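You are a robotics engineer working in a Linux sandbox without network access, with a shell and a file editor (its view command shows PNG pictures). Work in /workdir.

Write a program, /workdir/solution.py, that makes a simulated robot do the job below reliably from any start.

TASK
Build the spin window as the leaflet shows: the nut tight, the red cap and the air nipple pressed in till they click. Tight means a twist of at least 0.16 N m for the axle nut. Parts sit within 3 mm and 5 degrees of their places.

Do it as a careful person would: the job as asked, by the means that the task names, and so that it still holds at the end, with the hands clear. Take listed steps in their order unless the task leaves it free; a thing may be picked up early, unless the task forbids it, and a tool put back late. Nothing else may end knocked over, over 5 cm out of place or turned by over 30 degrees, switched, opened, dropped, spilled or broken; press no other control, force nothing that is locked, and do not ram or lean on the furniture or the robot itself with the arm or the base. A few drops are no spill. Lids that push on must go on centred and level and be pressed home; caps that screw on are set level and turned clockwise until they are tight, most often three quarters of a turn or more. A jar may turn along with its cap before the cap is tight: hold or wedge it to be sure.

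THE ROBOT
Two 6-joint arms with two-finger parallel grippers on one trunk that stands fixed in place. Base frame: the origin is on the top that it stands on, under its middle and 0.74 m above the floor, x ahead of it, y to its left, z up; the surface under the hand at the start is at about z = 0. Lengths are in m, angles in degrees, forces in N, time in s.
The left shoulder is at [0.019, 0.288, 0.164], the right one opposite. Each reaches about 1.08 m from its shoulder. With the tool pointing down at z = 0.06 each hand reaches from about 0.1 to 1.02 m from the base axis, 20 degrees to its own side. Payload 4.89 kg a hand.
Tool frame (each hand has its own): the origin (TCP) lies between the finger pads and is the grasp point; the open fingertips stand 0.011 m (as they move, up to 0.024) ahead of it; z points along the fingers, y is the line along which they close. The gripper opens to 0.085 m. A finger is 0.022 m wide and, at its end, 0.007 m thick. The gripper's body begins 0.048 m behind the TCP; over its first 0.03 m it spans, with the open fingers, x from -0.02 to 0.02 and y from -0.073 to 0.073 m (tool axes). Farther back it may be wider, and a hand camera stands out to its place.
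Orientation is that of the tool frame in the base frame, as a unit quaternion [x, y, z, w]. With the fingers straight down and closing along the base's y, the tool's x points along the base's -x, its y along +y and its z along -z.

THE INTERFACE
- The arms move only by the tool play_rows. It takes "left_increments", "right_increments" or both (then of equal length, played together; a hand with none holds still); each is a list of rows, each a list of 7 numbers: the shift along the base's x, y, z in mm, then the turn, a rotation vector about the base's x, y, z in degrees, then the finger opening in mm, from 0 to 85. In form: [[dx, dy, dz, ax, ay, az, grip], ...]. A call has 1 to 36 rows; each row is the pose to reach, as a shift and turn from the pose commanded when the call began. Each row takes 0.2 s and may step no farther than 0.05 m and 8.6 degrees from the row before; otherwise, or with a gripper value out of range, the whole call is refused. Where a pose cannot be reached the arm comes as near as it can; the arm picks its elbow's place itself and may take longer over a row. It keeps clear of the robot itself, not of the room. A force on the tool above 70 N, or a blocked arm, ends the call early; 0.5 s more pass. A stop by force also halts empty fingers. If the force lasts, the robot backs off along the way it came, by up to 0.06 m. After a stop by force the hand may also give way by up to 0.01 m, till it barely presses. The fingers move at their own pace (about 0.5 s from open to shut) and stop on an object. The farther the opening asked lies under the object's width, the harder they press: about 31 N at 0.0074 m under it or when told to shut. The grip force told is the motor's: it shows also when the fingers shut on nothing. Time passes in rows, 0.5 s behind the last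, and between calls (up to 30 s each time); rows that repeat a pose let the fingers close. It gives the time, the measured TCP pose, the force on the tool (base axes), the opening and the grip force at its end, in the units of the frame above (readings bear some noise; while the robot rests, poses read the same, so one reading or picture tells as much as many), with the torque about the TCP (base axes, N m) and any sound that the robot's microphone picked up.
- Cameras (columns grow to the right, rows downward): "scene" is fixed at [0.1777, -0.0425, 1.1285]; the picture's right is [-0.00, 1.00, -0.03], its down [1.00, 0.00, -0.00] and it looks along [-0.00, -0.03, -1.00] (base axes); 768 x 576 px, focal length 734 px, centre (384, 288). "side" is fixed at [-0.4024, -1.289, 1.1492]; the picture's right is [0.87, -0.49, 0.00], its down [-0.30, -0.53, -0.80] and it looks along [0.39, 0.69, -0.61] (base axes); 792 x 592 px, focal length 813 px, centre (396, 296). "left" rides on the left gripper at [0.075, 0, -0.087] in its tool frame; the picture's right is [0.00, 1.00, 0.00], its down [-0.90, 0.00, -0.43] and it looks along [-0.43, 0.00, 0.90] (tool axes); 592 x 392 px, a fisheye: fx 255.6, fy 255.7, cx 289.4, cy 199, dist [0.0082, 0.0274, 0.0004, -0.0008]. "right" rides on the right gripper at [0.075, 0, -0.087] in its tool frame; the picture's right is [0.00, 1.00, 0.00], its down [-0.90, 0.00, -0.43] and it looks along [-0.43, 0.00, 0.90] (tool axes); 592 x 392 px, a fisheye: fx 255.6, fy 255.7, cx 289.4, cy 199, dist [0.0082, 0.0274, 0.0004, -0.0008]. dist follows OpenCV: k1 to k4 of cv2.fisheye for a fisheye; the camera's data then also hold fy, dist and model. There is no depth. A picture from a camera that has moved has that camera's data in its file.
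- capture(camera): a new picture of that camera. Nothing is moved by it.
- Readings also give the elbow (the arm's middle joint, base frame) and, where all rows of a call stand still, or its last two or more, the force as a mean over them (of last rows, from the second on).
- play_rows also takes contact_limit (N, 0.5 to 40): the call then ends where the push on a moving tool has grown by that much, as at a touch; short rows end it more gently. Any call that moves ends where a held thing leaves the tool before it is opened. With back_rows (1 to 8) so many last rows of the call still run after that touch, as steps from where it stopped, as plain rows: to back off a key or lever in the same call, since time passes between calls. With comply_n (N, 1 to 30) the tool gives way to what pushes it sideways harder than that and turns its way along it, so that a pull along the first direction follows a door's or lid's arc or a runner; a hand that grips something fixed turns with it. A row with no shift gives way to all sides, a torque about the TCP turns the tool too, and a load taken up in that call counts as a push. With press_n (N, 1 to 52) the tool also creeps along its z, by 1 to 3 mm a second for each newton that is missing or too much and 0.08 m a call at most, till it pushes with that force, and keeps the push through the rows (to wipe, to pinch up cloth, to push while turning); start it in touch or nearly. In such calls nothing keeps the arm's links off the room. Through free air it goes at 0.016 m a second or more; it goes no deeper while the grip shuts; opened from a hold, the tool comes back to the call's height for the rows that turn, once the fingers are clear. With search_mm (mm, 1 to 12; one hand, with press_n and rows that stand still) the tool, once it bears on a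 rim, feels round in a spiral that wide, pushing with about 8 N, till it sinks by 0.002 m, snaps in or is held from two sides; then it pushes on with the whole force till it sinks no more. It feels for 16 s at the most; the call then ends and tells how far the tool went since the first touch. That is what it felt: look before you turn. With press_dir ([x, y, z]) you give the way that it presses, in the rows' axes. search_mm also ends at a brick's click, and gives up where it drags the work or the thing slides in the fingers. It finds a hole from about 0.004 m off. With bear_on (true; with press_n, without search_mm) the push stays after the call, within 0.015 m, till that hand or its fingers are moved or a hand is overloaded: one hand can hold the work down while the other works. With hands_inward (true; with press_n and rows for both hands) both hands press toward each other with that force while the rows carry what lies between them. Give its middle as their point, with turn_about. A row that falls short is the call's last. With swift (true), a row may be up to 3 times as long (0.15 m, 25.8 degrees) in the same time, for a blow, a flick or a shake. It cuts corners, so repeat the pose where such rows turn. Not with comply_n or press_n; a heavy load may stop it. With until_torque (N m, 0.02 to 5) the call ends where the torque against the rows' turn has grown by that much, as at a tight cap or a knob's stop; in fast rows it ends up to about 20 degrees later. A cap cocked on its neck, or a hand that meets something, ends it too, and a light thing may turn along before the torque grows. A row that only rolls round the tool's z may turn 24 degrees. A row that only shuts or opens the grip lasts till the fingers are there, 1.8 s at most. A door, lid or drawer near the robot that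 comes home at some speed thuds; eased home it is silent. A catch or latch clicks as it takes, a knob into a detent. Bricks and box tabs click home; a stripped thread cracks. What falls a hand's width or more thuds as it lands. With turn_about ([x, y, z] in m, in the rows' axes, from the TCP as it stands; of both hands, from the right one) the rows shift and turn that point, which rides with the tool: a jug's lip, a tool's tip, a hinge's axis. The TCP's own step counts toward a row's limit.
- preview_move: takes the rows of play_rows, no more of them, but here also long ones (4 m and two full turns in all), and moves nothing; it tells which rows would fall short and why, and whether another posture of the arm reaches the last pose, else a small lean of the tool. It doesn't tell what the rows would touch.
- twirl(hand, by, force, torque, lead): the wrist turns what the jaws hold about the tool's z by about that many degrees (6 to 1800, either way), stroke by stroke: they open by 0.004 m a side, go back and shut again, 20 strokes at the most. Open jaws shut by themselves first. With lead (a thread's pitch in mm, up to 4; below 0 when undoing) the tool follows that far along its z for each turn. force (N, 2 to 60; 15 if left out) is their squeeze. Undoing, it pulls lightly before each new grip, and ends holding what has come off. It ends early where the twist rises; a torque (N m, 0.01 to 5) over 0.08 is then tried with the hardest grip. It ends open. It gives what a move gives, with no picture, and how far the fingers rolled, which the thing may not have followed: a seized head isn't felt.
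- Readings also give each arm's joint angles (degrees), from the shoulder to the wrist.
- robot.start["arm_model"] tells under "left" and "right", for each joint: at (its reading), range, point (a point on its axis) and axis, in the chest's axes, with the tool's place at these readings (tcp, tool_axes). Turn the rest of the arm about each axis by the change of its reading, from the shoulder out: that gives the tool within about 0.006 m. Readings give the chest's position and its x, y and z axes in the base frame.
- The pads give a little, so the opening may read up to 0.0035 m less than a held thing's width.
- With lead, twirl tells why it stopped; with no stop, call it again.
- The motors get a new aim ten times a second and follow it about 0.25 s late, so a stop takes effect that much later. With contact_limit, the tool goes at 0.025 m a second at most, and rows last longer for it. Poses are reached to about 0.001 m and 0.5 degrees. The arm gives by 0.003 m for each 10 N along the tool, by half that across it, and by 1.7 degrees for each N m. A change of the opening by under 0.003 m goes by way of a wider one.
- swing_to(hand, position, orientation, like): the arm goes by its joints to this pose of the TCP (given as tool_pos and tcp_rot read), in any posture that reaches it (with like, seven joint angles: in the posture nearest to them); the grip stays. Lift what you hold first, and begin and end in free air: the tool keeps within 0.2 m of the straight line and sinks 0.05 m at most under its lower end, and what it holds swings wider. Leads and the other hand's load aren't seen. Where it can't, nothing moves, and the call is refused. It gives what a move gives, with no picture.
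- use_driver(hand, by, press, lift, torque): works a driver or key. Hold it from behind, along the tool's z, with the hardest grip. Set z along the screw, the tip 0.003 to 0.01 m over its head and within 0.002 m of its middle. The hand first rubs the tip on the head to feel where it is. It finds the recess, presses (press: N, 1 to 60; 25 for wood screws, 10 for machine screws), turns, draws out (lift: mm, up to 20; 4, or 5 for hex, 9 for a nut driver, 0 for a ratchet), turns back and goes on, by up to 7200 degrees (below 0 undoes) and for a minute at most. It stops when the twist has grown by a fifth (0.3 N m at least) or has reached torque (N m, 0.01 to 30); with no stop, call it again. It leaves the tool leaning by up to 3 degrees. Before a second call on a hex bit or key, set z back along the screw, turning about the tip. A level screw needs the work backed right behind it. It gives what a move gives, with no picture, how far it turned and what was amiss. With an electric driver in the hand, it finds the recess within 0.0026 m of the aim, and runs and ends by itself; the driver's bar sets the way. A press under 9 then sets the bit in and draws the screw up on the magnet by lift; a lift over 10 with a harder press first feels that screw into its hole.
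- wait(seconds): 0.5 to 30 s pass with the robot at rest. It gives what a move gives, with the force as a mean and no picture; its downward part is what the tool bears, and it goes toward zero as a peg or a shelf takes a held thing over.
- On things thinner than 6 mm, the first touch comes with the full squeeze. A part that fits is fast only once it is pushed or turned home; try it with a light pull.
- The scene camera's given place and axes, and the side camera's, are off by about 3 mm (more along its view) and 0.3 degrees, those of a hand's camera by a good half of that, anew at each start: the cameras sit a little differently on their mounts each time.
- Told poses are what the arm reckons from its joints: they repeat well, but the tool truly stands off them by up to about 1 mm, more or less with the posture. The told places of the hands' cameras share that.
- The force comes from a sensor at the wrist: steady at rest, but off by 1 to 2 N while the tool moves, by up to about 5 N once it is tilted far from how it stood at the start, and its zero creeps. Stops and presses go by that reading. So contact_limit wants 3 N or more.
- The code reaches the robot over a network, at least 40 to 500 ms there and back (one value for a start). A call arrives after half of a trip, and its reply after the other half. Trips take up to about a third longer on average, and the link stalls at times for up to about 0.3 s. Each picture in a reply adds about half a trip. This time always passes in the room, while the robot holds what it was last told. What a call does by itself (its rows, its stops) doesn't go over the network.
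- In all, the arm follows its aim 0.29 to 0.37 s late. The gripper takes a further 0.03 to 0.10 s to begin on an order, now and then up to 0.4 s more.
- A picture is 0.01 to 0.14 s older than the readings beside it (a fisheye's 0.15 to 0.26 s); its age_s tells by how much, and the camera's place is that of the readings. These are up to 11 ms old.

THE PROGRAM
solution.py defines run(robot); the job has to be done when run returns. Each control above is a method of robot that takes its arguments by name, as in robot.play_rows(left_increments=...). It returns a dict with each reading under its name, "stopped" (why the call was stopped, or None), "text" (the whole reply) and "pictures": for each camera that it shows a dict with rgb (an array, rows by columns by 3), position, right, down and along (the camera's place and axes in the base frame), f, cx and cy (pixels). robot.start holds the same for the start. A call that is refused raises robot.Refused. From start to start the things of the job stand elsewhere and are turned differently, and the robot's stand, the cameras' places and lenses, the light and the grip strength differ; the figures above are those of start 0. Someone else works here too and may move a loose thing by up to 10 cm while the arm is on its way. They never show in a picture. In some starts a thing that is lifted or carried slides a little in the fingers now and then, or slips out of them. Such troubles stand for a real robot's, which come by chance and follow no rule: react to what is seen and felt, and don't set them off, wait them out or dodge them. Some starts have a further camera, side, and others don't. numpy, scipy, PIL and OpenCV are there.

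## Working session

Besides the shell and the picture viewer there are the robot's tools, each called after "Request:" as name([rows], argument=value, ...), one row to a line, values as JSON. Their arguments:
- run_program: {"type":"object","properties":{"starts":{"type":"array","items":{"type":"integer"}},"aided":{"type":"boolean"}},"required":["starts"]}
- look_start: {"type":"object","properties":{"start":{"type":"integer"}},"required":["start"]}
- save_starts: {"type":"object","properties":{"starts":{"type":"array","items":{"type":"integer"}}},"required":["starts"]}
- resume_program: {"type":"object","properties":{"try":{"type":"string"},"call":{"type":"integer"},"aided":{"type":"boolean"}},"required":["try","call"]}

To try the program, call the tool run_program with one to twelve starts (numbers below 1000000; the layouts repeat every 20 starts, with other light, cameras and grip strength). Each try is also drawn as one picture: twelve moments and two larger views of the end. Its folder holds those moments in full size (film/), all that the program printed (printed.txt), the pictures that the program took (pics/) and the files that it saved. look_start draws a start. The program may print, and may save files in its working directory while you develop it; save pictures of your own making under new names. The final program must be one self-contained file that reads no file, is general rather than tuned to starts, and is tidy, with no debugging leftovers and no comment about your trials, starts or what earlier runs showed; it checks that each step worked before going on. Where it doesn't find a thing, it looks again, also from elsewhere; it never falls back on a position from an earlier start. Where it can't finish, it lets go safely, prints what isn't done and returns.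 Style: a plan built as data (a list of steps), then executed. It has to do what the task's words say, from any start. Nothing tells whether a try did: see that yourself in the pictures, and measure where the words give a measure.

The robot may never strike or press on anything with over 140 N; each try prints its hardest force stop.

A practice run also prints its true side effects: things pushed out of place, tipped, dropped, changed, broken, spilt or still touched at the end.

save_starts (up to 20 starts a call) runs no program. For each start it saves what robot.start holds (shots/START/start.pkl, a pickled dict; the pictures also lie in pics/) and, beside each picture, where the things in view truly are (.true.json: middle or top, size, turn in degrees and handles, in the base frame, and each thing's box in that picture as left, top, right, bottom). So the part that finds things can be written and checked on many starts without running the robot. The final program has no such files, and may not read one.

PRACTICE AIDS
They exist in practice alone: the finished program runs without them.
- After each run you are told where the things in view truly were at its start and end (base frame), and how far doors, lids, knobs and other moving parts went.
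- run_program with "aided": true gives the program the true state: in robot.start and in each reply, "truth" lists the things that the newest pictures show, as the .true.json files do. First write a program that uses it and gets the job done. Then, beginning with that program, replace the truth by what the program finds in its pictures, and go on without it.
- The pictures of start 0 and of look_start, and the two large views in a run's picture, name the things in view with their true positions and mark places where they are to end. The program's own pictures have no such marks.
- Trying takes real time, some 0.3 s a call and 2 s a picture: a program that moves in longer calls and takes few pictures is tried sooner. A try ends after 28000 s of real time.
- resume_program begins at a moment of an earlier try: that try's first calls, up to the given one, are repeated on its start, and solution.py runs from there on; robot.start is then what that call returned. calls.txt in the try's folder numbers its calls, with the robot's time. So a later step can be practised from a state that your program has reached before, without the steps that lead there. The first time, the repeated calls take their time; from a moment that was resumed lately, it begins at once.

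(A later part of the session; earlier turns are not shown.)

```bash
cd /workdir; cat src/a_head.py src/b_shapes.py
```

```text
"""Builds the spin window: finds each part with the hand cameras and fits it as the leaflet shows.

Lengths are in metres and angles in degrees, unless a name or a comment says millimetres.
"""
import re
from collections import namedtuple
from dataclasses import dataclass
from functools import cached_property, partial
from itertools import islice, product
from typing import Callable

import cv2
import numpy as np
from scipy import ndimage
from scipy.spatial.transform import Rotation

MM = 0.001
UP = np.array([0.0, 0.0, 1.0])


class Failure(Exception):
    """The job cannot be finished."""


class Setback(Failure):
    """An action did not have its effect; the step can be tried again."""


# ---------------------------------------------------------------- geometry

def turn(vector):
    return Rotation.from_rotvec(vector, degrees=True).as_matrix()


def heading(angle):
    angle = np.radians(angle)
    return np.stack([np.cos(angle), np.sin(angle), np.zeros_like(angle)], -1)


def bearing(vector):
    return np.degrees(np.arctan2(vector[1], vector[0]))


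def wrap(angle):
    return (angle + 180) % 360 - 180


def length(vector):
    return np.sqrt(np.einsum("...k,...k", vector, vector))


def unit(vector):
    return vector / (length(vector)[..., None] + 1e-12)


def swing(source, target):
    """The shortest rotation vector that takes one direction to another."""
    normal = np.cross(source, target)
    return unit(normal) * np.degrees(np.arctan2(length(normal), np.dot(source, target)))


def tilted(axis):
    """The base's axes, swung so that z runs along this axis."""
    return turn(swing(UP, unit(axis + [1e-6, 0, 0])))


def at_height(point, z):
    return np.array([point[0], point[1], z])


def level_distance(points, other):
    return length((points - other)[..., :2])


def box_points(*ranges):
    """Three points along each range, in all their combinations."""
    return np.stack(np.meshgrid(*(np.unique(np.linspace(*ends, 3)) for ends in ranges)), -1).reshape(-1, 3)


# ---------------------------------------------------------------- the robot's build

HANDS = ("left", "right")
OTHER = {"left": "right", "right": "left"}
INWARD = {"left": -1, "right": 1}
DOWN = np.diag([-1.0, 1.0, -1.0])
CAMERA_PLACE = np.array([0.075, 0.0, -0.087])
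CAMERA_AXES = unit(np.array([[0.0, 1.0, 0.0], [-0.903, 0.0, -0.43], [-0.43, 0.0, 0.903]])).T
WRIST_BEHIND_TOOL = 0.242
WRIST_BESIDE_ARM = 0.127
OPEN = 0.085


def fingertip(gap):
    """How far the fingertips stand ahead of the TCP at this opening."""
    return np.sqrt(0.05715 ** 2 - (gap / 2 - 0.00575) ** 2) - 0.0326


@dataclass
class Pose:
    """A place and three axes (the columns), of a tool or of a part."""
    place: np.ndarray
    axes: np.ndarray

    @staticmethod
    def down(place, yaw):
        return Pose(np.array(place, float), turn(UP * yaw) @ DOWN)

    @staticmethod
    def of(numbers):
        """From place, lean (two numbers) and yaw."""
        return Pose(numbers[:3], turn([*numbers[3:5], 0]) @ turn(UP * numbers[5]) @ DOWN)

    @property
    def lean(self):
        return swing(-UP, self.axes[:, 2])

    @property
    def yaw(self):
        return bearing(-turn(-self.lean) @ self.axes[:, 0])

    def shifted(self, shift):
        return Pose(self.place + shift, self.axes)

    def raised(self, height):
        """Lifted to this height, unless it is higher."""
        return self.shifted(UP * max(0.0, height - self.place[2]))

    def backed(self, distance):
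        return self.shifted(-distance * self.axes[:, 2])

    def to_base(self, points):
        return self.place + np.asarray(points) @ self.axes.T

    def to_own(self, points):
        return (np.asarray(points) - self.place) @ self.axes

    def carrying(self, other):
        """The pose in the base frame of something given in this frame."""
        return Pose(self.to_base(other.place), self.axes @ other.axes)

    def seeing(self, other):
        """The pose in this frame of something given in the base frame."""
        return Pose(self.to_own(other.place), self.axes.T @ other.axes)


# ---------------------------------------------------------------- the shapes of the parts

def circle(radius, z, spacing, centre=(0.0, 0.0)):
    """Points on a level circle, with their tangents."""
    count = max(12, int(2 * np.pi * radius / spacing))
    angles = (np.arange(count) + 0.5) * 360 / count
    return radius * heading(angles) + [*centre, z], heading(angles + 90)


def line(start, end, spacing):
    """Points on a straight line, with their tangents."""
    count = int(length(end - start) / spacing)
    shares = (np.arange(count)[:, None] + 0.5) / max(count, 1)
    return start + shares * (end - start), np.tile(unit(end - start), (count, 1))


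def joined(pieces):
    return tuple(np.concatenate(column) for column in zip(*pieces))


# A thing's colour, the least share of its picture that has it, and the least match of its outline.
Looks = namedtuple("Looks", "colour share match")


class Turned:
    """A round part. Its own z runs up its axis from the middle of its foot.

    tilts: how far its axis may be off the vertical where it is propped up or has fallen over.
    section: the corners (radius, height) of its cross-section in millimetres; a third entry
    marks a corner that does not show as an edge.
    """
    CELL = 0.25 * MM

    def __init__(self, name, looks, tilts, section):
        self.name, self.looks, self.tilts = name, looks, tilts
        self.corners = np.array([corner[:2] for corner in section]) * MM
        self.edges = self.corners[[len(corner) == 2 for corner in section]]
        self.radius, self.height = self.corners.max(0)
        self.middle = UP * self.height / 2
        self.size = np.hypot(self.radius, self.height / 2)
        self.rims = np.concatenate([circle(radius, z, 0.01)[0] for radius, z in self.corners])
        cells = np.round(self.corners / self.CELL).astype(np.int32)
        solid = cv2.fillPoly(np.zeros(cells.max(0)[::-1] + [5, 3], np.uint8), [cells + [0, 2]], 1)
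        self.solid = cv2.erode(solid, np.ones((3, 3))) > 0
        self.tops = (solid.T * (np.arange(len(solid)) - 2)).max(1) * self.CELL

    def hides(self, points, eye):
        """Which of the points this part hides from the eye (all in its own frame)."""
        ways = unit(eye - points)
        nearest = np.sum((self.middle - points) * ways, -1)
        steps = np.maximum(nearest[:, None] + np.arange(-self.size, self.size, 1.5 * MM), 0.7 * MM)
        x, y, z = (points.T[..., None] + steps * ways.T[..., None]) / self.CELL
        cells = (z + 2.5).astype(int), (np.sqrt(x * x + y * y) + 0.5).astype(int)
        return self.solid.take(np.ravel_multi_index(cells, self.solid.shape, mode="clip")).any(1)

    def outline(self, eye, spacing):
        """Points and tangents of the edges that the eye can see."""
        pieces = [circle(radius, z, spacing) for radius, z in self.edges]
        for (r0, z0), (r1, z1) in zip(self.corners, self.corners[1:]):
            if z1 > z0:
                share = (r0 + (r1 - r0) * (eye[2] - z0) / (z1 - z0)) / (length(eye[:2]) + 1e-9)
                for side in (-1, 1) if abs(share) < 0.9 else ():
                    out = heading(bearing(eye) + side * np.degrees(np.arccos(share)))
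                    slant = length(np.cross(unit(eye), UP))
                    pieces.append(line(r0 * out + z0 * UP, r1 * out + z1 * UP, spacing / slant))
        points, tangents = joined(pieces)
        seen = ~self.hides(points, eye)
        return points[seen], tangents[seen]

    def surface(self, eye):
        """Points spread evenly over the part's picture."""
        toward = unit(eye - self.middle)
        across = turn(swing(UP, toward))[:, :2]
        steps = np.linspace(-self.size, self.size, 25)
        points = self.middle + np.stack(np.meshgrid(steps, steps), -1).reshape(-1, 2) @ across.T
        return points[self.hides(points + unit(points - eye) * self.size * 2, eye)]

    def lowest(self, axis):
        """The height of the part's lowest point over the middle of its foot."""
        return np.min(self.corners @ [-length(axis[:2]), axis[2]])

    def skyline(self, points, margin):
        radii = np.arange(len(self.tops)) * self.CELL
        return (self.tops * (abs(length(points[:, None, :2]) - radii) < margin + self.CELL)).max(1)


FLOOR = 0.012
SOFT = "soft"
STATOR = Turned("motor stator", Looks("coils", 0.4, 0.36), (13, 35, 90), [
    (12.6, 0), (22.7, 0), (22.2, 12.4), (14.8, 12.4, SOFT), (14.8, 14), (12.8, 14)])
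BEARING = Turned("ball bearing", Looks("seal", 0.18, 0.55), (20, 40, 90), [
    (6.4, 0.4), (8.5, 0), (11.5, 0), (13.8, 0.2), (13.8, 7.8), (11.5, 8), (8.5, 8), (6.4, 7.6)])
SPACER = Turned("bearing spacer", Looks("brass", 0.25, 0.42), (90,), [
    (6.4, 0.2), (8.7, 0), (8.8, 11.9), (6.4, 11.7)])
ROTOR = Turned("rotor", Looks("blue", 0.2, 0.48), (11, 30, 90, 102), [
    (23.5, 0), (27.4, 0), (27.4, 17), (21, 20.3), (21, 45.9), (16, 45.9), (16, 52.5, SOFT), (14.6, 54.8),
    (10.7, 54.8), (10.7, 43, SOFT), (14.2, 43, SOFT), (14.2, 17), (23.5, 15, SOFT)])
DISC = Turned("glass disc", Looks("glass", 0.15, 0.52), (5, 15, 25, 180), [
    (16.7, 0), (22, 0), (22, 1.2, SOFT), (53, 1.2), (53.3, 5.8), (22, 5.3), (21.8, 14.8), (16.7, 13.8)])
NUT = Turned("axle nut", Looks("steel", 0.4, 0.47), (20, 75, 90, 180), [
    (4.2, 0), (8.7, 0), (8.7, 19.5), (14.2, 19.5), (14.2, 31.5), (4, 31.5)])
CAP = Turned("hub cap", Looks("red", 0.55, 0.55), (16, 90, 180), [
    (0, 11, SOFT), (15.5, 11, SOFT), (15.5, 0), (17.9, 0), (17.9, 13), (10, 16.8, SOFT), (0, 18, SOFT)])
RING = Turned("guard ring", Looks("black", 0.45, 0.58), (5, 15, 25, 180), [
    (62.5, 0, SOFT), (66.8, 0), (67, 22.2), (61, 24, SOFT), (55.7, 22.6), (55, 8.5), (62.5, 8.5, SOFT)])
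NIPPLE = Turned("air nipple", Looks("brass", 0.3, 0.28), (20, 78, 90, 102), [
    (0, 0, SOFT), (3.9, 0), (3.9, 14, SOFT), (7.4, 14), (7.3, 25.5), (4.7, 25.6, SOFT), (4.7, 31.5, SOFT),
    (3.4, 32, SOFT), (3.4, 35, SOFT), (4.7, 35.5, SOFT), (4.7, 40.5, SOFT), (4.1, 41.8), (2.1, 41.8),
    (2.1, 37, SOFT), (0, 37, SOFT)])
CUP = Turned("cup", Looks("white", 0.4, 0.4), (), [(56, 12, SOFT), (61.9, 12, SOFT), (61.9, 48.9), (56, 48.9)])
AXLE = Turned("axle", None, (), [(0, 12), (12, 12), (12, 28), (6, 28), (6, 55), (4, 55), (4, 72), (0, 72)])


class Box:
    """A box on the bench, given by the middle of its top and half its length and width."""

    def __init__(self, middle, half):
        self.middle, self.half = np.array(middle), np.array([*half, 0.0])
        self.corners = self.middle + np.array([[1, 1, 0], [-1, 1, 0], [-1, -1, 0], [1, -1, 0]]) * self.half
        self.size = length(self.half)

    def skyline(self, points, margin):
        return self.middle[2] * (abs(points - self.middle) < self.half + margin)[:, :2].all(1)

    def hides(self, points, eye):
        rise = (self.middle[2] - points[:, 2]) / (eye[2] - points[:, 2])
        return (0.01 < rise) & (rise < 1) & (self.skyline(points + rise[:, None] * (eye - points), 0.6 * MM) > 0)


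class Housing:
    """The housing. Its origin lies under the axle, and its x runs toward the air port."""
    name, looks = "window housing", Looks("white", 0.3, 0.6)
    plate = Box((0.020, 0.0, 0.0105), (0.0945, 0.0695))
    port = Box((0.094, 0.0, 0.0336), (0.0159, 0.0158))
    holes = Box((0.020, 0.0, 0.0121), (0.084, 0.058)).corners
    middle, size, radius = plate.middle, plate.size, 0.07

    def hides(self, points, eye):
        return CUP.hides(points, eye) | AXLE.hides(points, eye) | self.port.hides(points, eye)

    def outline(self, eye, spacing):
        pieces = [circle(radius, z, 2 * spacing) for radius, z in CUP.edges]
        pieces.append(circle(0.004, self.port.middle[2], spacing / 2, self.port.middle[:2]))
        pieces += [circle(0.0035, hole[2], spacing / 2, hole[:2]) for hole in self.holes]
        for box in (self.plate, self.port):
            pieces += [line(*ends, 3 * spacing) for ends in zip(box.corners, np.roll(box.corners, -1, 0))]
        points, tangents = joined(pieces)
        seen = ~self.hides(points, eye)
        return points[seen], tangents[seen]

    def surface(self, eye):
        steps = np.linspace(-0.9, 0.9, 15)
        return self.middle + np.stack(np.meshgrid(steps, steps, 0), -1).reshape(-1, 3) * self.plate.half

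    def skyline(self, points, margin):
        floor = FLOOR * (self.plate.skyline(points, margin) > 0)
        return np.max([floor, *(piece.skyline(points, margin) for piece in (self.port, CUP, AXLE))], 0)


HOUSING = Housing()


@dataclass
class Thing:
    """A shape at a pose; match tells how well the pictures bore that out, and extent at how many points."""
    shape: object
    pose: Pose
    match: float = 0.0
    extent: int = 0

    @staticmethod
    def resting(shape, middle, axis, ground):
        """The part with its middle over this point and its lowest point on the ground."""
        foot = at_height(middle - axis * shape.height / 2, ground - shape.lowest(axis))
        return Thing(shape, Pose(foot, tilted(axis)))

    @property
    def foot(self):
        return self.pose.place

    @property
    def axis(self):
        return self.pose.axes[:, 2]

    @property
    def middle(self):
        return self.pose.to_base(self.shape.middle)

    @property
    def tilt(self):
        return np.degrees(np.arccos(np.clip(self.axis[2], -1, 1)))

    @property
    def bottom(self):
        return self.foot[2] + self.shape.lowest(self.axis)

    @property
    def top(self):
        return self.foot[2] - self.shape.lowest(-self.axis)

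    def moved(self, shift, vector=(0, 0, 0)):
        """Shifted, and turned about its middle."""
        axes = turn(vector) @ self.pose.axes
        return Thing(self.shape, Pose(self.middle + shift - axes @ self.shape.middle, axes))

    def hides(self, points, eye):
        return self.shape.hides(self.pose.to_own(points), self.pose.to_own(eye))

    def skyline(self, points, margin):
        """How high the thing stands at these points, or within the margin of them."""
        if self.tilt > 3:
            return self.top * (level_distance(points, self.middle) < self.shape.size + margin)
        tops = self.shape.skyline(self.pose.to_own(points), margin)
        return (tops + self.foot[2]) * (tops > 0)


ORIGIN = Pose(np.zeros(3), np.eye(3))
CAMERA_STAND = [Thing(Box((-0.01, 0.0, 0.103), (0.086, 0.028)), ORIGIN), Thing(Box(UP, (0.02, 0.02)), ORIGIN)]
```

```bash
cd /workdir; cat src/d_motion.py src/f_pick.py
```

```text
# ---------------------------------------------------------------- moving the arms

class Arms:
    """Moves the two arms and keeps their newest readings."""

    def __init__(self, robot):
        self.robot = robot
        self.reading = robot.wait(seconds=0.5)
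        self.sounds = []
        chest = np.array(self.reading["chest position"])
        model = robot.start["arm_model"]
        self.base = {hand: at_height(chest + model[hand]["point"][0], 0) for hand in HANDS}
        self.opening = {hand: min(self.gap(hand), OPEN) for hand in HANDS}

    def pose(self, hand):
        axes = Rotation.from_quat(self.reading[f"{hand}_tcp_rot"]).as_matrix()
        return Pose(np.array(self.reading[f"{hand}_tool_pos"]), axes)

    def gap(self, hand):
        return self.reading[f"{hand}_finger_gap"]

    def force(self, hand):
        return np.array(self.reading[f"{hand}_force"])

    def twist(self, hand):
        return self.reading[f"{hand}_wrist_torque"][2]

    def wrist_offset(self, hand, pose):
        return at_height(pose.backed(WRIST_BEHIND_TOOL).place, 0) - self.base[hand]

    def pan(self, hand, pose):
        """The direction in which the arm points when the tool has this pose."""
        offset = self.wrist_offset(hand, pose)
        aside = np.degrees(np.arcsin(min(1.0, WRIST_BESIDE_ARM / length(offset))))
        return wrap(bearing(offset) - INWARD[hand] * aside)

    def roll(self, hand, pose):
        """How far the last joint is turned from its middle at this pose."""
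        return wrap(pose.yaw - self.pan(hand, pose))

    def numbers(self, hand, pose):
        """Place, lean and a yaw that follows the joints, so that poses can be blended."""
        return np.r_[pose.place, pose.lean[:2], self.pan(hand, pose) + self.roll(hand, pose)]

    def within_reach(self, hand, pose):
        """The pose moved, if need be, to where it is neither too near the arm's foot nor too far off."""
        offset = self.wrist_offset(hand, pose)
        height = pose.backed(WRIST_BEHIND_TOOL).place[2] - WRIST_BEHIND_TOOL
        nearest = np.interp(height, [-0.05, 0.02, 0.06], [0.32, 0.26, 0.225])
        farthest = np.interp(height, [0.03, 0.15, 0.3], [0.905, 0.88, 0.81])
        return pose.shifted(unit(offset) * np.clip(length(offset), nearest, farthest) - offset)

    def in_range(self, hand, pose):
        """A quick test of reach; the robot's own preview has the last word."""
        behind_pole = pose.place[0] < 0.11 and pose.place[1] * INWARD[hand] > 0
        reached = length(self.within_reach(hand, pose).place - pose.place) < MM
        return reached and not behind_pole and abs(self.roll(hand, pose)) < 160

    def in_free_air(self, hand, pose):
        """The pose moved, if need be, so that the hand can turn clear of the pole and the arm's foot."""
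        pose = pose.shifted([max(0.0, min(0.14, 0.3 - abs(pose.place[1])) - pose.place[0]), 0, 0])
        offset = self.wrist_offset(hand, pose)
        return self.within_reach(hand, pose.shifted(unit(offset) * max(0.0, 0.26 - length(offset))))

    def rows(self, hand, poses, step):
        """Rows that lead through the poses, easing in and out."""
        start = self.pose(hand)
        keys = np.array([self.numbers(hand, pose) for pose in [start, *poses]])
        legs = np.diff(keys, axis=0)
        effort = np.maximum(length(legs[:, :3]) / step, (length(legs[:, 3:5]) + abs(legs[:, 5])) / 8)
        effort = np.r_[0, np.cumsum(effort + 1e-9)]
        paces = np.ones(int(np.ceil(effort[-1])))
        if len(paces) > 1:
            paces = np.r_[0.5, paces[1:], 0.5]
        rows, before = [], np.zeros(3)
        for share in np.cumsum(paces) / paces.sum():
            pose = Pose.of(np.array([np.interp(share * effort[-1], effort, key) for key in keys.T]))
            vector = Rotation.from_matrix(pose.axes @ start.axes.T).as_rotvec(degrees=True)
            before = min(vector, vector - 360 * unit(vector), key=lambda way: length(way - before))
            rows.append(self.row(hand, pose.place - start.place, before))
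        return rows

    def row(self, hand, shift=(0, 0, 0), vector=(0, 0, 0)):
        return [float(value) for value in (*np.divide(shift, MM), *vector, self.opening[hand] / MM)]

    def note(self, reply):
        self.reading = reply
        self.sounds += [line for line in reply["text"].splitlines() if line.startswith("heard")]
        return reply

    def heard_snap(self):
        """Whether a catch was heard to take, and not to let go again."""
        catches = re.findall("snap|click|pop", " ".join(self.sounds))
        return bool(catches) and catches[-1] != "pop"

    def play(self, hand, rows, **options):
        """Plays rows; gives the reason if the call was stopped."""
        return self.note(self.robot.play_rows(**{f"{hand}_increments": rows}, **options))["stopped"]

    def rest(self, seconds=0.5):
        self.note(self.robot.wait(seconds=seconds))

    def grip(self, hand, opening):
        opening = float(np.clip(opening, 0, OPEN))
        if opening != self.opening[hand]:
            self.opening[hand] = opening
            self.play(hand, [self.row(hand)] * 2)

    def follow(self, hand, poses, step=0.045, **options):
        """Moves through the poses, in as many calls as it takes; gives the reason of a stop."""
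        rows = np.array(self.rows(hand, poses, step))
        while len(rows):
            now, rows = rows[:36], rows[36:]
            stopped = self.play(hand, now.tolist(), **options)
            if stopped:
                return stopped
            for row in rows:
                row[:3] -= now[-1, :3]
                row[3:6] = Rotation.from_matrix(turn(row[3:6]) @ turn(-now[-1, 3:6])).as_rotvec(degrees=True)
        return None

    def move(self, hand, *poses, step=0.045):
        """Moves through free air, and checks that the tool got there."""
        for way in (poses, poses[-1:]):
            stopped = self.follow(hand, way, step)
            if stopped:
                raise Setback(f"the {hand} arm was stopped ({stopped})")
            if length(self.pose(hand).place - way[-1].place) < 0.004:
                return
        raise Setback(f"the {hand} arm did not arrive")

    def feel(self, hand, pose, force=4.0, step=0.004):
        """Moves slowly to the pose; tells whether something was touched on the way."""
        return bool(self.follow(hand, [pose], step, contact_limit=force))

    def press(self, hand, force, **options):
        """Pushes straight down with the force for a moment."""
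        self.play(hand, [self.row(hand)] * 8, press_n=force, press_dir=[0, 0, -1], **options)

    def wind(self, hand, pose):
        """Rolls an upright tool quickly to the pose's yaw, and then goes the rest of the way."""
        angle = self.roll(hand, pose) - self.roll(hand, self.pose(hand))
        axis = -self.pose(hand).axes[:, 2]
        shares = np.linspace(0, 1, int(abs(angle) / 22) + 2)[1:]
        self.play(hand, [self.row(hand, vector=share * angle * axis) for share in shares], swift=True)
        self.move(hand, pose)

    def screw(self, hand, angle, torque):
        """Turns clockwise with a light push; tells whether the torque was reached on the way."""
        rows = [self.row(hand, vector=-turned * UP) for turned in range(20, angle + 1, 20)]
        return bool(self.play(hand, rows, press_n=3, until_torque=torque))

    def route(self, hand, start, goal, height):
        """Up to the height, across through free air, and down."""
        ends = [self.within_reach(hand, pose.raised(height)) for pose in (start, goal)]
        across = np.linspace(*(self.numbers(hand, pose) for pose in ends), 9)[1:-1]
        return [ends[0], *(self.in_free_air(hand, Pose.of(numbers)) for numbers in across), ends[1], goal]

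    def can_follow(self, hand, poses):
        """Asks the robot whether the arm gets through these poses without meeting itself."""
        rows = self.rows(hand, poses, 0.03)
        picks = np.unique(np.linspace(0, len(rows) - 1, 36).round().astype(int))
        try:
            reply = self.robot.preview_move(**{f"{hand}_increments": [rows[k] for k in picks]})
        except self.robot.Refused:
            return False
        return "fall short" not in reply["text"]

    def circling(self, hand, angle, radius=0.36):
        """A pose on the circle round the arm's foot; the angle counts away from the other arm."""
        place = self.base[hand] + radius * heading(-INWARD[hand] * angle) + 0.27 * UP
        return Pose.down(place, INWARD[hand] * (20 - angle))

    def is_parked(self, hand):
        return abs(self.pan(hand, self.pose(hand))) > 100

    def park(self, hand):
        """Swings the arm round to the back, which leaves the whole bench to the other one."""
        if not self.is_parked(hand):
            arc = [self.circling(hand, angle) for angle in range(0, 121, 20)]
            way = self.route(hand, self.pose(hand), arc[0], 0.16)
            self.move(hand, *way, *arc[1:], self.circling(hand, 148, 0.52))

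    def unpark(self, hand):
        if self.is_parked(hand):
            self.move(hand, *(self.circling(hand, angle) for angle in range(120, -1, -20)))

    def take_turn(self, hand):
        self.park(OTHER[hand])
        self.unpark(hand)

    def stand_back(self):
        """Draws both hands up and back from where they start, over the leaflet's top."""
        for hand in HANDS:
            self.move(hand, self.pose(hand).raised(0.3), self.circling(hand, 0))


# ---------------------------------------------------------------- picking parts up and putting them down

# How a part is held: its width there, the fingertips' height over its foot, how far off its axis,
# and whether by its two ends rather than across.
Grip = namedtuple("Grip", "width tip aside by_ends", defaults=[0.0, False])
SLACK = 0.016
SQUEEZE = 0.008
BITE = 0.005
SPOTS = [np.array([x, y, 0.0]) for x in np.arange(0.14, 0.35, 0.025) for y in np.arange(-0.25, 0.26, 0.025)]


def grasp_pose(part, grip, yaw, slant=0.0):
    """The tool round the part, turned by yaw about the part's axis and by slant about the closing line."""
    axes = tilted(part.axis) @ turn(UP * yaw) @ DOWN @ turn([0, slant, 0]) @ turn(UP * 90 * grip.by_ends)
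    height = grip.tip + BITE * (1 + abs(np.sin(np.radians(2 * slant))))
    pose = Pose(part.foot + height * part.axis + grip.aside * axes[:, 1], axes).backed(fingertip(grip.width) - BITE)
    lowest = pose.to_base(np.concatenate(gripper_boxes(grip.width)[:2]))[:, 2].min()
    return pose.shifted(UP * max(0.0, max(part.bottom, 0.0) + MM - lowest))


def hover_pose(part, grasp):
    """The tool drawn back from the grasp till the fingertips are well over the part."""
    lowest = grasp.to_base(np.concatenate(gripper_boxes(0.02)[:2]))[:, 2].min()
    return grasp.backed((part.top + 0.016 - lowest) / -grasp.axes[2, 2])


def best_rest(slant):
    """The least tilt at which a part held at this slant can be put down; the camera limits the lean."""
    return next(tilt for tilt in (0, 90, -90, 180) if -35 <= wrap(slant - tilt) <= 70)


class Picker(Bench):
    """Adds picking up and putting down.

    part: the part being worked on, as it was last seen; held: that part in the tool's frame, if held.
    """
    part = held = None
    foiled = ()

    @property
    def carried(self):
        return Thing(self.held.shape, self.tool.carrying(self.held.pose))

    @property
    def lean(self):
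        """How far the hand has to lean to stand the held part up, or to bring it a quarter turn nearer to that."""
        x, y, z = self.held.axis
        slant = np.degrees(np.arctan2(x, -z))
        return wrap(slant - best_rest(slant)) if abs(y) < 0.7 else 0.0

    def can_stand_up(self, lean):
        """Whether the held part gets upright with the hand leaning no more than this."""
        return abs(self.lean) <= lean and (turn([0, self.lean, 0]) @ self.held.axis)[2] < -0.9

    def crowding(self, points, views):
        """A measure of how many of the points lie in known things, or where the views show no bare bench."""
        hits = points[:, 2] < skyline(self.things, points, 0) - 1.5 * MM
        close = points[:, 2] < skyline(self.things, points, 0.005)
        bare = [view.shows(points) * view.calm(points)
                * (view.paint("wood", points) + view.paint("board", points) * (points[:, 2] > BOARD)) for view in views]
        doubt = (1 - np.max(bare, 0)) * np.interp(points[:, 2], [0.03, 0.08, 0.15], [1.0, 0.1, 0.0])
        return 150 * hits.any() + 5 * (hits.sum() + close.sum()) + doubt.sum()

    def grasps(self, hand, grip):
        """The grasps (grip, yaw and slant) in the hand's range, each with the cost of the work that it leaves."""
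        part, costs = self.part, {}
        plumb = {part.tilt, -part.tilt} if part.tilt > FALLEN else {0.0}
        slants = [wrap(angle + lean) for angle in plumb for lean in (0, -17, 17, -33, 33)]
        holds = [(grip, slant, 3 * min(abs(slant), 33) + abs(best_rest(slant))) for slant in slants]
        if abs(part.tilt - 90) < 25:
            holds.append((Grip(part.shape.height, part.shape.height / 2 - BITE, by_ends=True), 90, 200))
        for (grip, slant, work), yaw in product(holds, bearing(part.axis) + np.arange(0.0, 360, 15)):
            grasp = grasp_pose(part, grip, yaw, slant)
            poses = (grasp, hover_pose(part, grasp)) if length(grasp.lean) < 36 else ()
            if poses and all(self.arms.in_range(hand, pose) for pose in poses):
                costs[grip, yaw, slant] = work + 60 * abs(grasp.axes[2, 1])
        return costs

    def ranked_hands(self, grip):
        def cost(hand):
            remoteness = length(self.part.middle - self.arms.base[hand]) + 0.35 * (hand != self.hand)
            return min(self.grasps(hand, grip).values(), default=999) + 30 * remoteness

        return sorted(HANDS, key=cost)

    def ranked_grasps(self, grip, views):
        """The grasps of the working hand, the roomiest and handiest first."""
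        views = nearest_views(views + self.overview, self.part.middle, 6)
        costs = self.grasps(self.hand, grip)
        for choice in costs:
            grasp = grasp_pose(self.part, *choice)
            costs[choice] += self.crowding(grasp.to_base(hand_points(choice[0].width + SLACK)), views)
            costs[choice] += abs(wrap(grasp.yaw - 20 * INWARD[self.hand])) / 25
            costs[choice] += sum(60 * (grasp.axes[:, 1] @ pose.axes[:, 1]) ** 2 for pose in self.foiled)
        return sorted(costs, key=costs.get)

    def update_part(self, views):
        """Notes how the part stands in the views; if it is no longer there, finds where it went."""
        seen = self.recognise(self.part.shape, self.part.middle, views)
        self.part = seen or self.search(self.part.shape, views)
        if not seen:
            raise Setback(f"the {self.part.shape.name} was found elsewhere")

    def holds(self):
        return self.arms.gap(self.hand) > self.arms.opening[self.hand] + 0.002

    def check_hold(self, grip):
        if abs(self.arms.gap(self.hand) - grip.width) > 0.004:
            raise Setback(f"the {self.part.shape.name} is not in the fingers")

    def pick(self, usual_grip, views):
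        """Picks the part up, after a last look from just over it; tells whether the hand could get there."""
        for grip, yaw, slant in self.ranked_grasps(usual_grip, views):
            grasp = grasp_pose(self.part, grip, yaw, slant)
            way = self.way_to([hover_pose(self.part, grasp), grasp], TRAVEL_HEIGHT)
            if way:
                self.arms.grip(self.hand, grip.width + SLACK)
                self.arms.move(self.hand, *way)
                before = self.part
                self.update_part([*views, self.look()])
                if length(self.part.axis - before.axis) > 0.3:
                    raise Setback(f"the {before.shape.name} looks different from near by")
                self.take(grip, grasp_pose(self.part, grip, yaw, slant))
                return True
        return False

    def reach_round(self, grip, grasp):
        """Feels the fingers down round the part; if they land on something, once more with less room."""
        self.arms.move(self.hand, hover_pose(self.part, grasp).backed(-0.008))
        for slack in (SLACK, 0.004):
            self.arms.grip(self.hand, grip.width + slack)
            if not self.arms.feel(self.hand, grasp) or length(self.tool.place - grasp.place) < 2.5 * MM:
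                return
            self.arms.move(self.hand, self.tool.backed(0.002))
        self.foiled = [*self.foiled, grasp]
        self.arms.move(self.hand, hover_pose(self.part, grasp), step=0.012)
        raise Setback(f"the fingers met something beside the {self.part.shape.name}")

    def take(self, grip, grasp):
        self.reach_round(grip, grasp)
        self.arms.grip(self.hand, grip.width - SQUEEZE)
        self.held = Thing(self.part.shape, self.tool.seeing(self.part.pose))
        if not self.holds():
            self.mirages.append(self.part)
        self.check_hold(grip)
        way_out = UP if self.part.tilt > FALLEN else self.part.axis
        self.arms.move(self.hand, self.arms.within_reach(self.hand, self.tool.shifted(0.025 * way_out)), step=0.012)
        self.check_hold(grip)

    def measure_held(self, view):
        """Notes how the part sits in the fingers now."""
        part, (x, y, z) = self.carried, view.tool.axes.T
        firm = fitted(part, [view], (2, 0.5, 0.15, 0.2, 0.2, 0.2), axes=view.tool.axes)
        guesses = [slid(part.moved(0, tilt * y), [view], 0.008, ways=np.array([x, z])) for tilt in (0, -7, 7, -15, 15)]
        loose = fitted(best(guesses), [view], (3, 0.5, 3, 1, 5, 1), axes=view.tool.axes)
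        self.dev_held(part, firm, loose, view)  # dev
        part = loose if loose.match - firm.match > 0.03 + 15 * length(loose.middle - firm.middle) else firm
        if not is_shown(part, [view], leniency=0.6):
            raise Setback(f"the {part.shape.name} is not seen in the fingers")
        self.held = Thing(part.shape, view.tool.seeing(part.pose))

    def release(self):
        """Opens the fingers a little, and draws them straight up off the part."""
        self.part, self.held = self.carried, None
        self.arms.grip(self.hand, self.arms.gap(self.hand) + 0.008)
        clear = self.tool.raised(max(self.part.top + 0.05, 0.11))
        self.arms.move(self.hand, self.arms.within_reach(self.hand, clear), step=0.02)

    def put_down(self):
        """Sets the held part down where there is room to take it again, upright if the hand can lean that far."""
        shape, gap = self.held.shape, self.arms.gap(self.hand)
        hand = hand_points(gap + SLACK)
        room = np.concatenate([circle(radius, MM, 0.01)[0] for radius in np.linspace(0, shape.size + 0.04, 7)])

        def pose_at(spot, yaw):
            axes = turn(UP * yaw * INWARD[self.hand]) @ DOWN @ turn([0, self.lean, 0])
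            return Pose(Thing.resting(shape, spot, axes @ self.held.axis, 0).foot - axes @ self.held.foot, axes)

        def cost(pose):
            part = Thing(shape, pose.carrying(self.held.pose))
            again = grasp_pose(part, Grip(gap, 0.005), bearing(-part.axis), 57) if part.tilt > FALLEN else pose
            points = np.r_[at_height(part.middle, 0) + room, pose.to_base(hand), again.to_base(hand)]
            effort = 50 * level_distance(pose.place, self.tool.place) + abs(wrap(pose.yaw - self.tool.yaw)) / 25
            return self.crowding(points, self.overview) + effort + 50 * (not self.arms.in_range(self.hand, again))

        spots = [spot for spot in SPOTS if self.arms.in_range(self.hand, Pose.down(spot - 0.05 * UP, 0))]
        poses = [pose_at(spot, yaw) for spot, yaw in product(spots, (90, 45, -80))]
        for pose in sorted((pose for pose in poses if pose.backed(WRIST_BEHIND_TOOL).place[0] < 0.4), key=cost):
            way = self.way_to([pose.shifted(0.025 * UP), pose], TRAVEL_HEIGHT + 0.02)
            if way:
                self.arms.move(self.hand, *way, step=0.03)
                self.arms.feel(self.hand, pose.shifted(-0.004 * UP), step=0.003)
                return self.release()
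        raise Failure(f"there is no room to put the {shape.name} down")
```

```bash
cd /workdir; cat src/c_vision.py src/c_w_find.py
```

```text
# ---------------------------------------------------------------- pictures

def ramp(values, low, high):
    return np.clip((values - low) / (high - low), 0, 1)


Tones = namedtuple("Tones", "warm pink light shade bustle")
COLOURS = {
    "red": lambda t: ramp(t.pink + t.warm, 0.6, 0.9) * ramp(t.pink, 0.15, 0.3),
    "seal": lambda t: ramp(t.pink, 0.1, 0.22) * ramp(t.pink + t.warm, 1.2, 0.9) * ramp(t.warm - t.pink, 0.15, 0.05),
    "coils": lambda t: np.maximum(ramp(t.warm + t.pink, 0.33, 0.45) * ramp(t.warm - t.pink, 0.05, 0.15),
                                  ramp(t.shade, 0.8, 0.6) * ramp(t.warm, -0.15, -0.05)),
    "brass": lambda t: ramp(-t.pink, 0.15, 0.3) * np.maximum(ramp(t.light, 254, 245), ramp(-t.pink, 0.36, 0.45)),
    "blue": lambda t: ramp(-t.warm, 0.27, 0.38),
    "glass": lambda t: ramp(-t.pink, 0.02, 0.08) * ramp(abs(t.warm), 0.2, 0.14),
    "steel": lambda t: np.maximum(ramp(abs(t.warm - 0.03), 0.16, 0.1) * ramp(t.bustle, 0.25, 0.45),
                                  0.6 * ramp(t.shade, 0.7, 0.5)),
    "black": lambda t: ramp(t.light, 160, 110) * ramp(abs(t.warm), 0.2, 0.12),
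    "white": lambda t: ramp(t.light, 100, 140) * ramp(abs(t.warm - 0.03), 0.16, 0.1),
    "wood": lambda t: ramp(t.warm, 0.12, 0.17) * ramp(t.warm + t.pink, 0.45, 0.35) * ramp(t.shade, 0.6, 0.8),
    "board": lambda t: ramp(abs(t.warm + 0.2), 0.14, 0.1) * ramp(t.pink, 0.12, 0.08) * ramp(t.shade, 0.75, 0.9),
}


def gripper_boxes(gap):
    """Points on the fingers, on their links and on the gripper's body, box by box, in tool axes."""
    tip, pad = fingertip(gap), gap / 2
    halves = [(0.011, pad, pad + 0.0075, tip - 0.038, tip),
              (0.011, pad, pad + 0.015, tip - 0.038, tip - 0.006),
              (0.014, pad, pad + 0.030, tip - 0.058, tip - 0.036),
              (0.019, pad / 2, pad / 2 + 0.052, -0.078, tip - 0.052),
              (0.020, 0.0, 0.073, -0.078, -0.048)]
    return [box_points((-x, x), (side * y0, side * y1), (z0, z1)) for x, y0, y1, z0, z1 in halves for side in (-1, 1)]


def hand_points(gap):
    camera = box_points((0.02, 0.1), (-0.025, 0.025), (-0.125, -0.072))
    wrist = [circle(0.04, z, 0.02)[0] for z in (-0.08, -0.16, -0.24)]
    return np.concatenate([*gripper_boxes(gap), camera, *wrist])


class View:
    """A picture of a hand camera, with the tool's pose. The mount is the camera's in the tool."""

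    def __init__(self, picture, tool_place, gap, mount):
        told = np.array([picture["right"], picture["down"], picture["along"]]).T
        self.tool = Pose(np.array(tool_place), Rotation.from_matrix(told @ CAMERA_AXES.T).as_matrix())
        self.picture, self.gap, self.mount = picture, gap, mount
        self.rgb = cv2.GaussianBlur(picture["rgb"].astype(np.float32), (0, 0), 0.7)

    @property
    def eye(self):
        return self.tool.to_base(self.mount.place)

    def pixels(self, points):
        lens = self.picture
        own = self.tool.carrying(self.mount).to_own(points)
        aside = length(own[..., :2]) + 1e-12
        angle = np.minimum(np.arctan2(aside, own[..., 2]), 1.7)
        bent = angle * np.polyval([*lens["dist"][::-1], 1.0], angle ** 2)
        return own[..., :2] * (bent / aside)[..., None] * [lens["f"], lens["fy"]] + [lens["cx"], lens["cy"]]

    def pixel_size(self, point):
        return length(point - self.eye) / self.picture["f"]

    @cached_property
    def clear(self):
        """Where the picture shows the room: inside the lens's circle and beside the gripper."""
        lens = self.picture
        clear = np.zeros(self.rgb.shape[:2], np.uint8)
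        cv2.circle(clear, (int(lens["cx"]), int(lens["cy"])), int(1.16 * lens["f"]), 1, -1)
        for box in gripper_boxes(self.gap):
            pixels = self.pixels(self.tool.to_base(box))
            cv2.fillConvexPoly(clear, cv2.convexHull(np.round(pixels).astype(np.int32)), 0)
        return cv2.erode(clear, np.ones((7, 7)), borderValue=0).astype(np.float32)

    @staticmethod
    def sample(image, pixels):
        """The image at these pixels (rows of them, or one row); zero outside."""
        if pixels.size == 0:
            return np.zeros(pixels.shape[:-1] + image.shape[2:])
        grid = pixels.reshape(-1, *pixels.shape[-2:]).astype(np.float32)
        return cv2.remap(image, grid, None, cv2.INTER_LINEAR).reshape(pixels.shape[:-1] + image.shape[2:])

    def shows(self, points):
        """Which points lie in the clear part of the picture, or between the fingertips."""
        points = np.atleast_2d(points)
        between = (abs(self.tool.to_own(points) - [0, 0, 0.02]) < [0.03, self.gap / 2 + 0.5 * MM, 0.04]).all(-1)
        return between | (self.sample(self.clear, self.pixels(points)) > 0.99)

    def sees(self, points, screens):
        """Which points the picture shows with none of the screens in the way."""
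        seen = self.shows(points)
        for screen in screens:
            seen[seen] = ~screen.hides(points[seen], self.eye)
        return seen

    @cached_property
    def grain(self):
        """The direction of the edge at each pixel, as cosine and sine of twice its angle."""
        across, down = (cv2.Sobel(self.rgb, cv2.CV_32F, *order, scale=1 / 8) for order in ((1, 0), (0, 1)))
        xx, yy, xy = (across * across).sum(2), (down * down).sum(2), (across * down).sum(2)
        faint = (3 + 0.03 * self.rgb.max(2)) ** 2
        return np.stack([xx - yy, 2 * xy], -1) / (xx + yy + faint)[..., None]

    @cached_property
    def bustle(self):
        return cv2.GaussianBlur(length(self.grain), (0, 0), 3)

    def calm(self, points):
        """How free of edges (0 to 1) the picture is at these points."""
        return ramp(self.sample(self.bustle, self.pixels(points)), 0.3, 0.12)

    @cached_property
    def tones(self):
        """For each pixel: blue to orange, green to pink, brightness, that against its surroundings, and bustle."""
        red, green, blue = np.moveaxis(np.log(self.rgb + 6), -1, 0)
        light = self.rgb.max(2)
        around = cv2.morphologyEx(light, cv2.MORPH_CLOSE, np.ones((19, 19)))
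        return np.dstack([(red - blue) / 2, red + blue - 2 * green, light, light / (around + 1), self.bustle])

    def paint(self, colour, points):
        """How much of the colour (0 to 1) the picture shows at these points."""
        return COLOURS[colour](Tones(*np.moveaxis(self.sample(self.tones, self.pixels(points)), -1, 0)))

    def outline(self, thing, screens=()):
        """The visible edge points of a thing: places, pixels, normals and pixels per metre."""
        spacing = max(2 * self.pixel_size(thing.middle), min(thing.shape.radius, 0.04) / 15)
        points, tangents = thing.shape.outline(thing.pose.to_own(self.eye), spacing)
        points, tangents = thing.pose.to_base(points), tangents @ thing.pose.axes.T
        seen = self.sees(points, screens)
        points, tangents = points[seen], tangents[seen]
        pixels = self.pixels(points)
        slopes = (self.pixels(points[:, None] + 1e-4 * np.eye(3)) - pixels[:, None]) / 1e-4
        normals = unit(np.einsum("nk,nkp->np", tangents, slopes))[:, ::-1] * [1, -1]
        return Outline(points, pixels, normals, slopes)

    def agreement(self, outline, shifts=np.zeros((1, 3))):
        """For each shift of the thing: how well the picture's edges run along its outline."""
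        x, y = outline.normals.T
        grain = self.sample(self.grain, outline.pixels + np.tensordot(shifts, outline.slopes, (1, 1)))
        return grain[..., 0] * (x * x - y * y) + grain[..., 1] * 2 * x * y

    def edge_offsets(self, outline, reach):
        """How many pixels off each outline point the picture's edge lies, and how sure that is."""
        offsets = np.arange(-reach - 1, reach + 1.1, 0.5)
        pixels = outline.pixels[:, None] + offsets[:, None] * outline.normals[:, None]
        colours = self.sample(self.rgb, pixels)
        steepness = length(colours[:, 2:] - colours[:, :-2])
        before, here, after = steepness[:, :-2], steepness[:, 1:-1], steepness[:, 2:]
        x, y = outline.normals.T[..., None]
        grain = self.sample(self.grain, pixels[:, 2:-2])
        sure = ramp(grain[..., 0] * (x * x - y * y) + grain[..., 1] * 2 * x * y, 0.15, 0.8)
        sure = sure * (here >= before) * (here > after)
        offsets = offsets[2:-2] + 0.25 * np.clip((after - before) / (abs(2 * here - before - after) + 1e-6), -1, 1)
        best = np.argmax(sure * here ** 0.5 * np.exp(-(offsets / reach) ** 2), 1)
        return offsets[np.arange(len(best)), best], sure[np.arange(len(best)), best]


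@dataclass
class Outline:
    points: np.ndarray
    pixels: np.ndarray
    normals: np.ndarray
    slopes: np.ndarray

    def levers(self, centre, axes):
        """How far each edge moves (pixels) for a millimetre along and a degree about each axis."""
        pushes = np.einsum("nkp,np->nk", self.slopes, self.normals)
        return np.c_[pushes @ axes * MM, np.radians(np.cross(self.points - centre, pushes) @ axes)]


# ---------------------------------------------------------------- fitting shapes to pictures

def robust_step(levers, offsets, sure, play, gone):
    """The move that best explains the offsets, given its expected play and the way gone so far."""
    stiffness = 1 / np.square(play)
    step = np.zeros(len(play))
    for width in (3.0, 1.5, 1.0, 0.7):
        weights = sure / (1 + ((offsets - levers @ step) / width) ** 2) ** 2
        weighted = levers.T * weights
        step = np.linalg.solve(weighted @ levers + np.diag(stiffness), weighted @ offsets - stiffness * gone)
    return step


def fitted(thing, views, play, screens=(), axes=np.eye(3)):
    """The thing moved onto the edges in the views. play: in mm along and degrees about the axes."""
    gone = np.zeros(6)
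    for reach in (3, 3, 2, 1.5, 1.5):
        outlines = [(view, view.outline(thing, screens)) for view in views]
        found = [(outline.levers(thing.middle, axes), *view.edge_offsets(outline, reach))
                 for view, outline in outlines]
        step = robust_step(*joined(found), play, gone)
        gone += step
        thing = thing.moved(axes @ step[:3] * MM, axes @ step[3:])
    agreements = np.hstack([view.agreement(view.outline(thing, screens)) for view in views])
    thing.match, thing.extent = agreements.sum() / (agreements.size + 5), agreements.size
    return thing


def slid(thing, views, reach, screens=(), ways=np.eye(3)[:2]):
    """The thing slid along these ways to where the views agree with it best; in doubt, the least far."""
    step = 1.6 * min(view.pixel_size(thing.middle) for view in views)
    steps = np.arange(-round(reach / step), round(reach / step) + 1) * step
    shifts = np.stack(np.meshgrid(*[steps] * len(ways)), -1).reshape(-1, len(ways)) @ ways
    agreements = np.hstack([view.agreement(view.outline(thing, screens), shifts) for view in views])
    matches = agreements.sum(1) / (agreements.shape[1] + 5) - 0.5 * length(shifts)
    thing = thing.moved(shifts[matches.argmax()])
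    thing.match = matches.max()
    return thing


ON_BENCH = (20, 20, 0.01, 0.01, 0.01, 20)


def calibrated(housing, views):
    """Corrects the camera's mount till its views from several sides agree; gives the housing if they do."""
    mount = views[0].mount
    mount.place, mount.axes = CAMERA_PLACE, CAMERA_AXES
    singles = [fitted(slid(housing, [view], 0.012), [view], (20, 20, 5, 0.01, 0.01, 20)) for view in views]
    equations = np.vstack([np.c_[np.eye(3)[:, :2], -view.tool.axes] for view in views])
    rough = np.linalg.lstsq(equations, np.concatenate([single.foot for single in singles]), rcond=None)[0]
    housing = Thing(HOUSING, Pose(at_height(rough, 0), singles[0].pose.axes))
    mount.place, gone = mount.place + rough[2:], np.zeros(12)
    for reach in (3, 2, 1.5, 1.5):
        outlines = [(view, view.outline(housing)) for view in views]
        found = [(np.c_[outline.levers(housing.middle, np.eye(3)), -outline.levers(view.eye, view.tool.axes)],
                  *view.edge_offsets(outline, reach)) for view, outline in outlines]
        step = robust_step(*joined(found), (*ON_BENCH, 2, 2, 2, 0.3, 0.3, 0.3), gone)
        gone += step
        housing = housing.moved(step[:3] * MM, step[3:6])
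        mount.place, mount.axes = mount.place + step[6:9] * MM, turn(step[9:]) @ mount.axes
    singles = [fitted(housing, [view], ON_BENCH) for view in views]
    agreed = all(single.match > HOUSING.looks.match and length(single.foot - housing.foot) < 0.6 * MM for single in singles)
    return housing if agreed else None


# ---------------------------------------------------------------- finding things

CELL = 0.004
BENCH = np.stack(np.meshgrid(np.arange(-0.12, 0.62, CELL), np.arange(-0.76, 0.76, CELL), 0.0), -1)[:, :, 0]
BOARD = 0.008
PEDESTAL = 0.014


def hints(shape, colour, views, ground):
    """Places where the views show a patch of the colour and of the shape's size, the plainest first."""
    cells = BENCH + UP * (shape.middle[2] + ground)
    steps = np.arange(-int(1.8 * shape.size / CELL), int(1.8 * shape.size / CELL) + 1) * CELL
    radii = np.hypot(*np.meshgrid(steps, steps))
    inside = (radii < shape.radius + CELL / 2) & (radii > 0.8 * shape.radius if shape is RING else True)
    around = ~inside & (radii < steps[-1])
    total, weight = np.zeros(cells.shape[:2]), np.full(cells.shape[:2], 0.3)
    for view in views:
        seen = view.shows(cells).astype(np.float32)
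        layers = np.dstack([seen * view.paint(colour, cells), seen])
        (patch, shown), (margin, margin_shown) = (np.moveaxis(cv2.filter2D(layers, -1, kernel / kernel.sum()), -1, 0)
                                                  for kernel in (inside, around))
        trust = shown ** 2 * (0.3 / length(cells - view.eye)) ** 3
        total += trust * (patch / (shown + 1e-3) - margin / (margin_shown + 1e-3))
        weight += trust
    contrast = total / weight
    peaks = (contrast == ndimage.maximum_filter(contrast, max(7, int(shape.radius / CELL)))) & (contrast > 0.04)
    return cells[peaks][np.argsort(-contrast[peaks])]


def nearest_views(views, place, count=3):
    showing = [view for view in views if view.shows(place)[0]]
    return sorted(showing, key=lambda view: view.pixel_size(place))[:count]


def colour_share(thing, views, screens=()):
    """How much of the thing's picture has its colour."""
    shares = [np.zeros(5)]
    for view in views:
        points = thing.pose.to_base(thing.shape.surface(thing.pose.to_own(view.eye)))
        shares.append(view.paint(thing.shape.looks.colour, points[view.sees(points, screens)]))
    return np.concatenate(shares).mean()


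def postures(shape, place, tilt, grounds):
    """The part at a place, tilted by the angle to all sides, on each of the grounds."""
    count = 1 + round(29 * np.sin(np.radians(tilt)))
    axes = [turn(tilt * way) @ UP for way in heading(np.arange(count) * 360 / count)]
    return [Thing.resting(shape, place, axis, ground) for axis in axes for ground in grounds]


def best(things):
    return max(things, key=lambda thing: thing.match)


def leading(things, count):
    return sorted(things, key=lambda thing: -thing.match)[:count]


def level_fit(guesses, views, screens):
    guesses = leading([slid(guess, views, 0.012, screens) for guess in guesses], 3)
    return best([fitted(guess, views, (3, 3, 0.1, 0.01, 0.01, 0.01), screens) for guess in guesses])


def free_fit(guesses, views, screens):
    """Sifts the guesses by single views, slides them along the line of sight till all views agree, and fits them."""
    reach = np.clip(0.6 * guesses[0].shape.size, 0.012, 0.024)
    guesses = [slid(guess, views, 0.03, screens, [unit(view.eye - guess.middle)]) for view in views[:2]
               for guess in leading([slid(guess, [view], reach) for guess in guesses], 4)]
    for count in (3, 1):
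        guesses = [fitted(guess, views, (3, 3, 3, 5, 5, 5), screens) for guess in leading(guesses, count)]
    return guesses[0]


def is_shown(thing, views, screens=(), leniency=1.0):
    """Whether the views bear the thing out. Lying on its side, it shows fainter edges."""
    looks = thing.shape.looks
    least = leniency * looks.match * (0.8 + 0.2 * thing.axis[2] ** 2)
    return thing.match > least and colour_share(thing, views, screens) > leniency * looks.share


def readings(shape, place, views, tilts, grounds, screens, leniency):
    """The ways in which the views could show the part near the place, the likeliest first; level is favoured."""
    level = level_fit(postures(shape, place, 0, grounds), views, screens)
    askew = [free_fit(postures(shape, place, tilt, grounds[:1]), views, screens) for tilt in tilts]
    dev_seen(level, best(askew or [level]), views, screens)  # dev
    shown = [part for part in (level, free_fit([level], views, screens), *askew)
             if is_shown(part, views, screens, leniency)
             and part.extent > sum(len(view.outline(part).points) for view in views) / 2]
    return sorted(shown, key=lambda part: (shape.looks.match - part.match - 0.05 * (part is level)) * part.extent)


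def riding(housing, fixtures):
    """The things that are fixed to the housing, in the base frame."""
    return [Thing(thing.shape, housing.pose.carrying(thing.pose)) for thing in fixtures]


def find_housing(views, fixtures):
    """Finds the widest circle round the axle first, and then how the plate is turned about it."""
    covers = [thing for thing in fixtures if thing.shape in (DISC, RING)]
    widest = covers[-1] if covers else Thing(CUP, ORIGIN)
    for place in hints(widest.shape, widest.shape.looks.colour, views, widest.foot[2])[:4]:
        near = nearest_views(views, place) or views
        starts = at_height(place, 0) + box_points((-0.035, 0.035), (-0.035, 0.035), (0, 0))
        axle = at_height(best([slid(widest.moved(start), near, 0.018) for start in starts]).foot, 0)
        housing = best([slid(Thing(HOUSING, Pose(axle, turn(UP * yaw))), near[:2], 0.002) for yaw in range(0, 360, 3)])
        housing = fitted(housing, near, ON_BENCH, riding(housing, fixtures))
        if is_shown(housing, near, riding(housing, fixtures)):
            return housing
    return None
```

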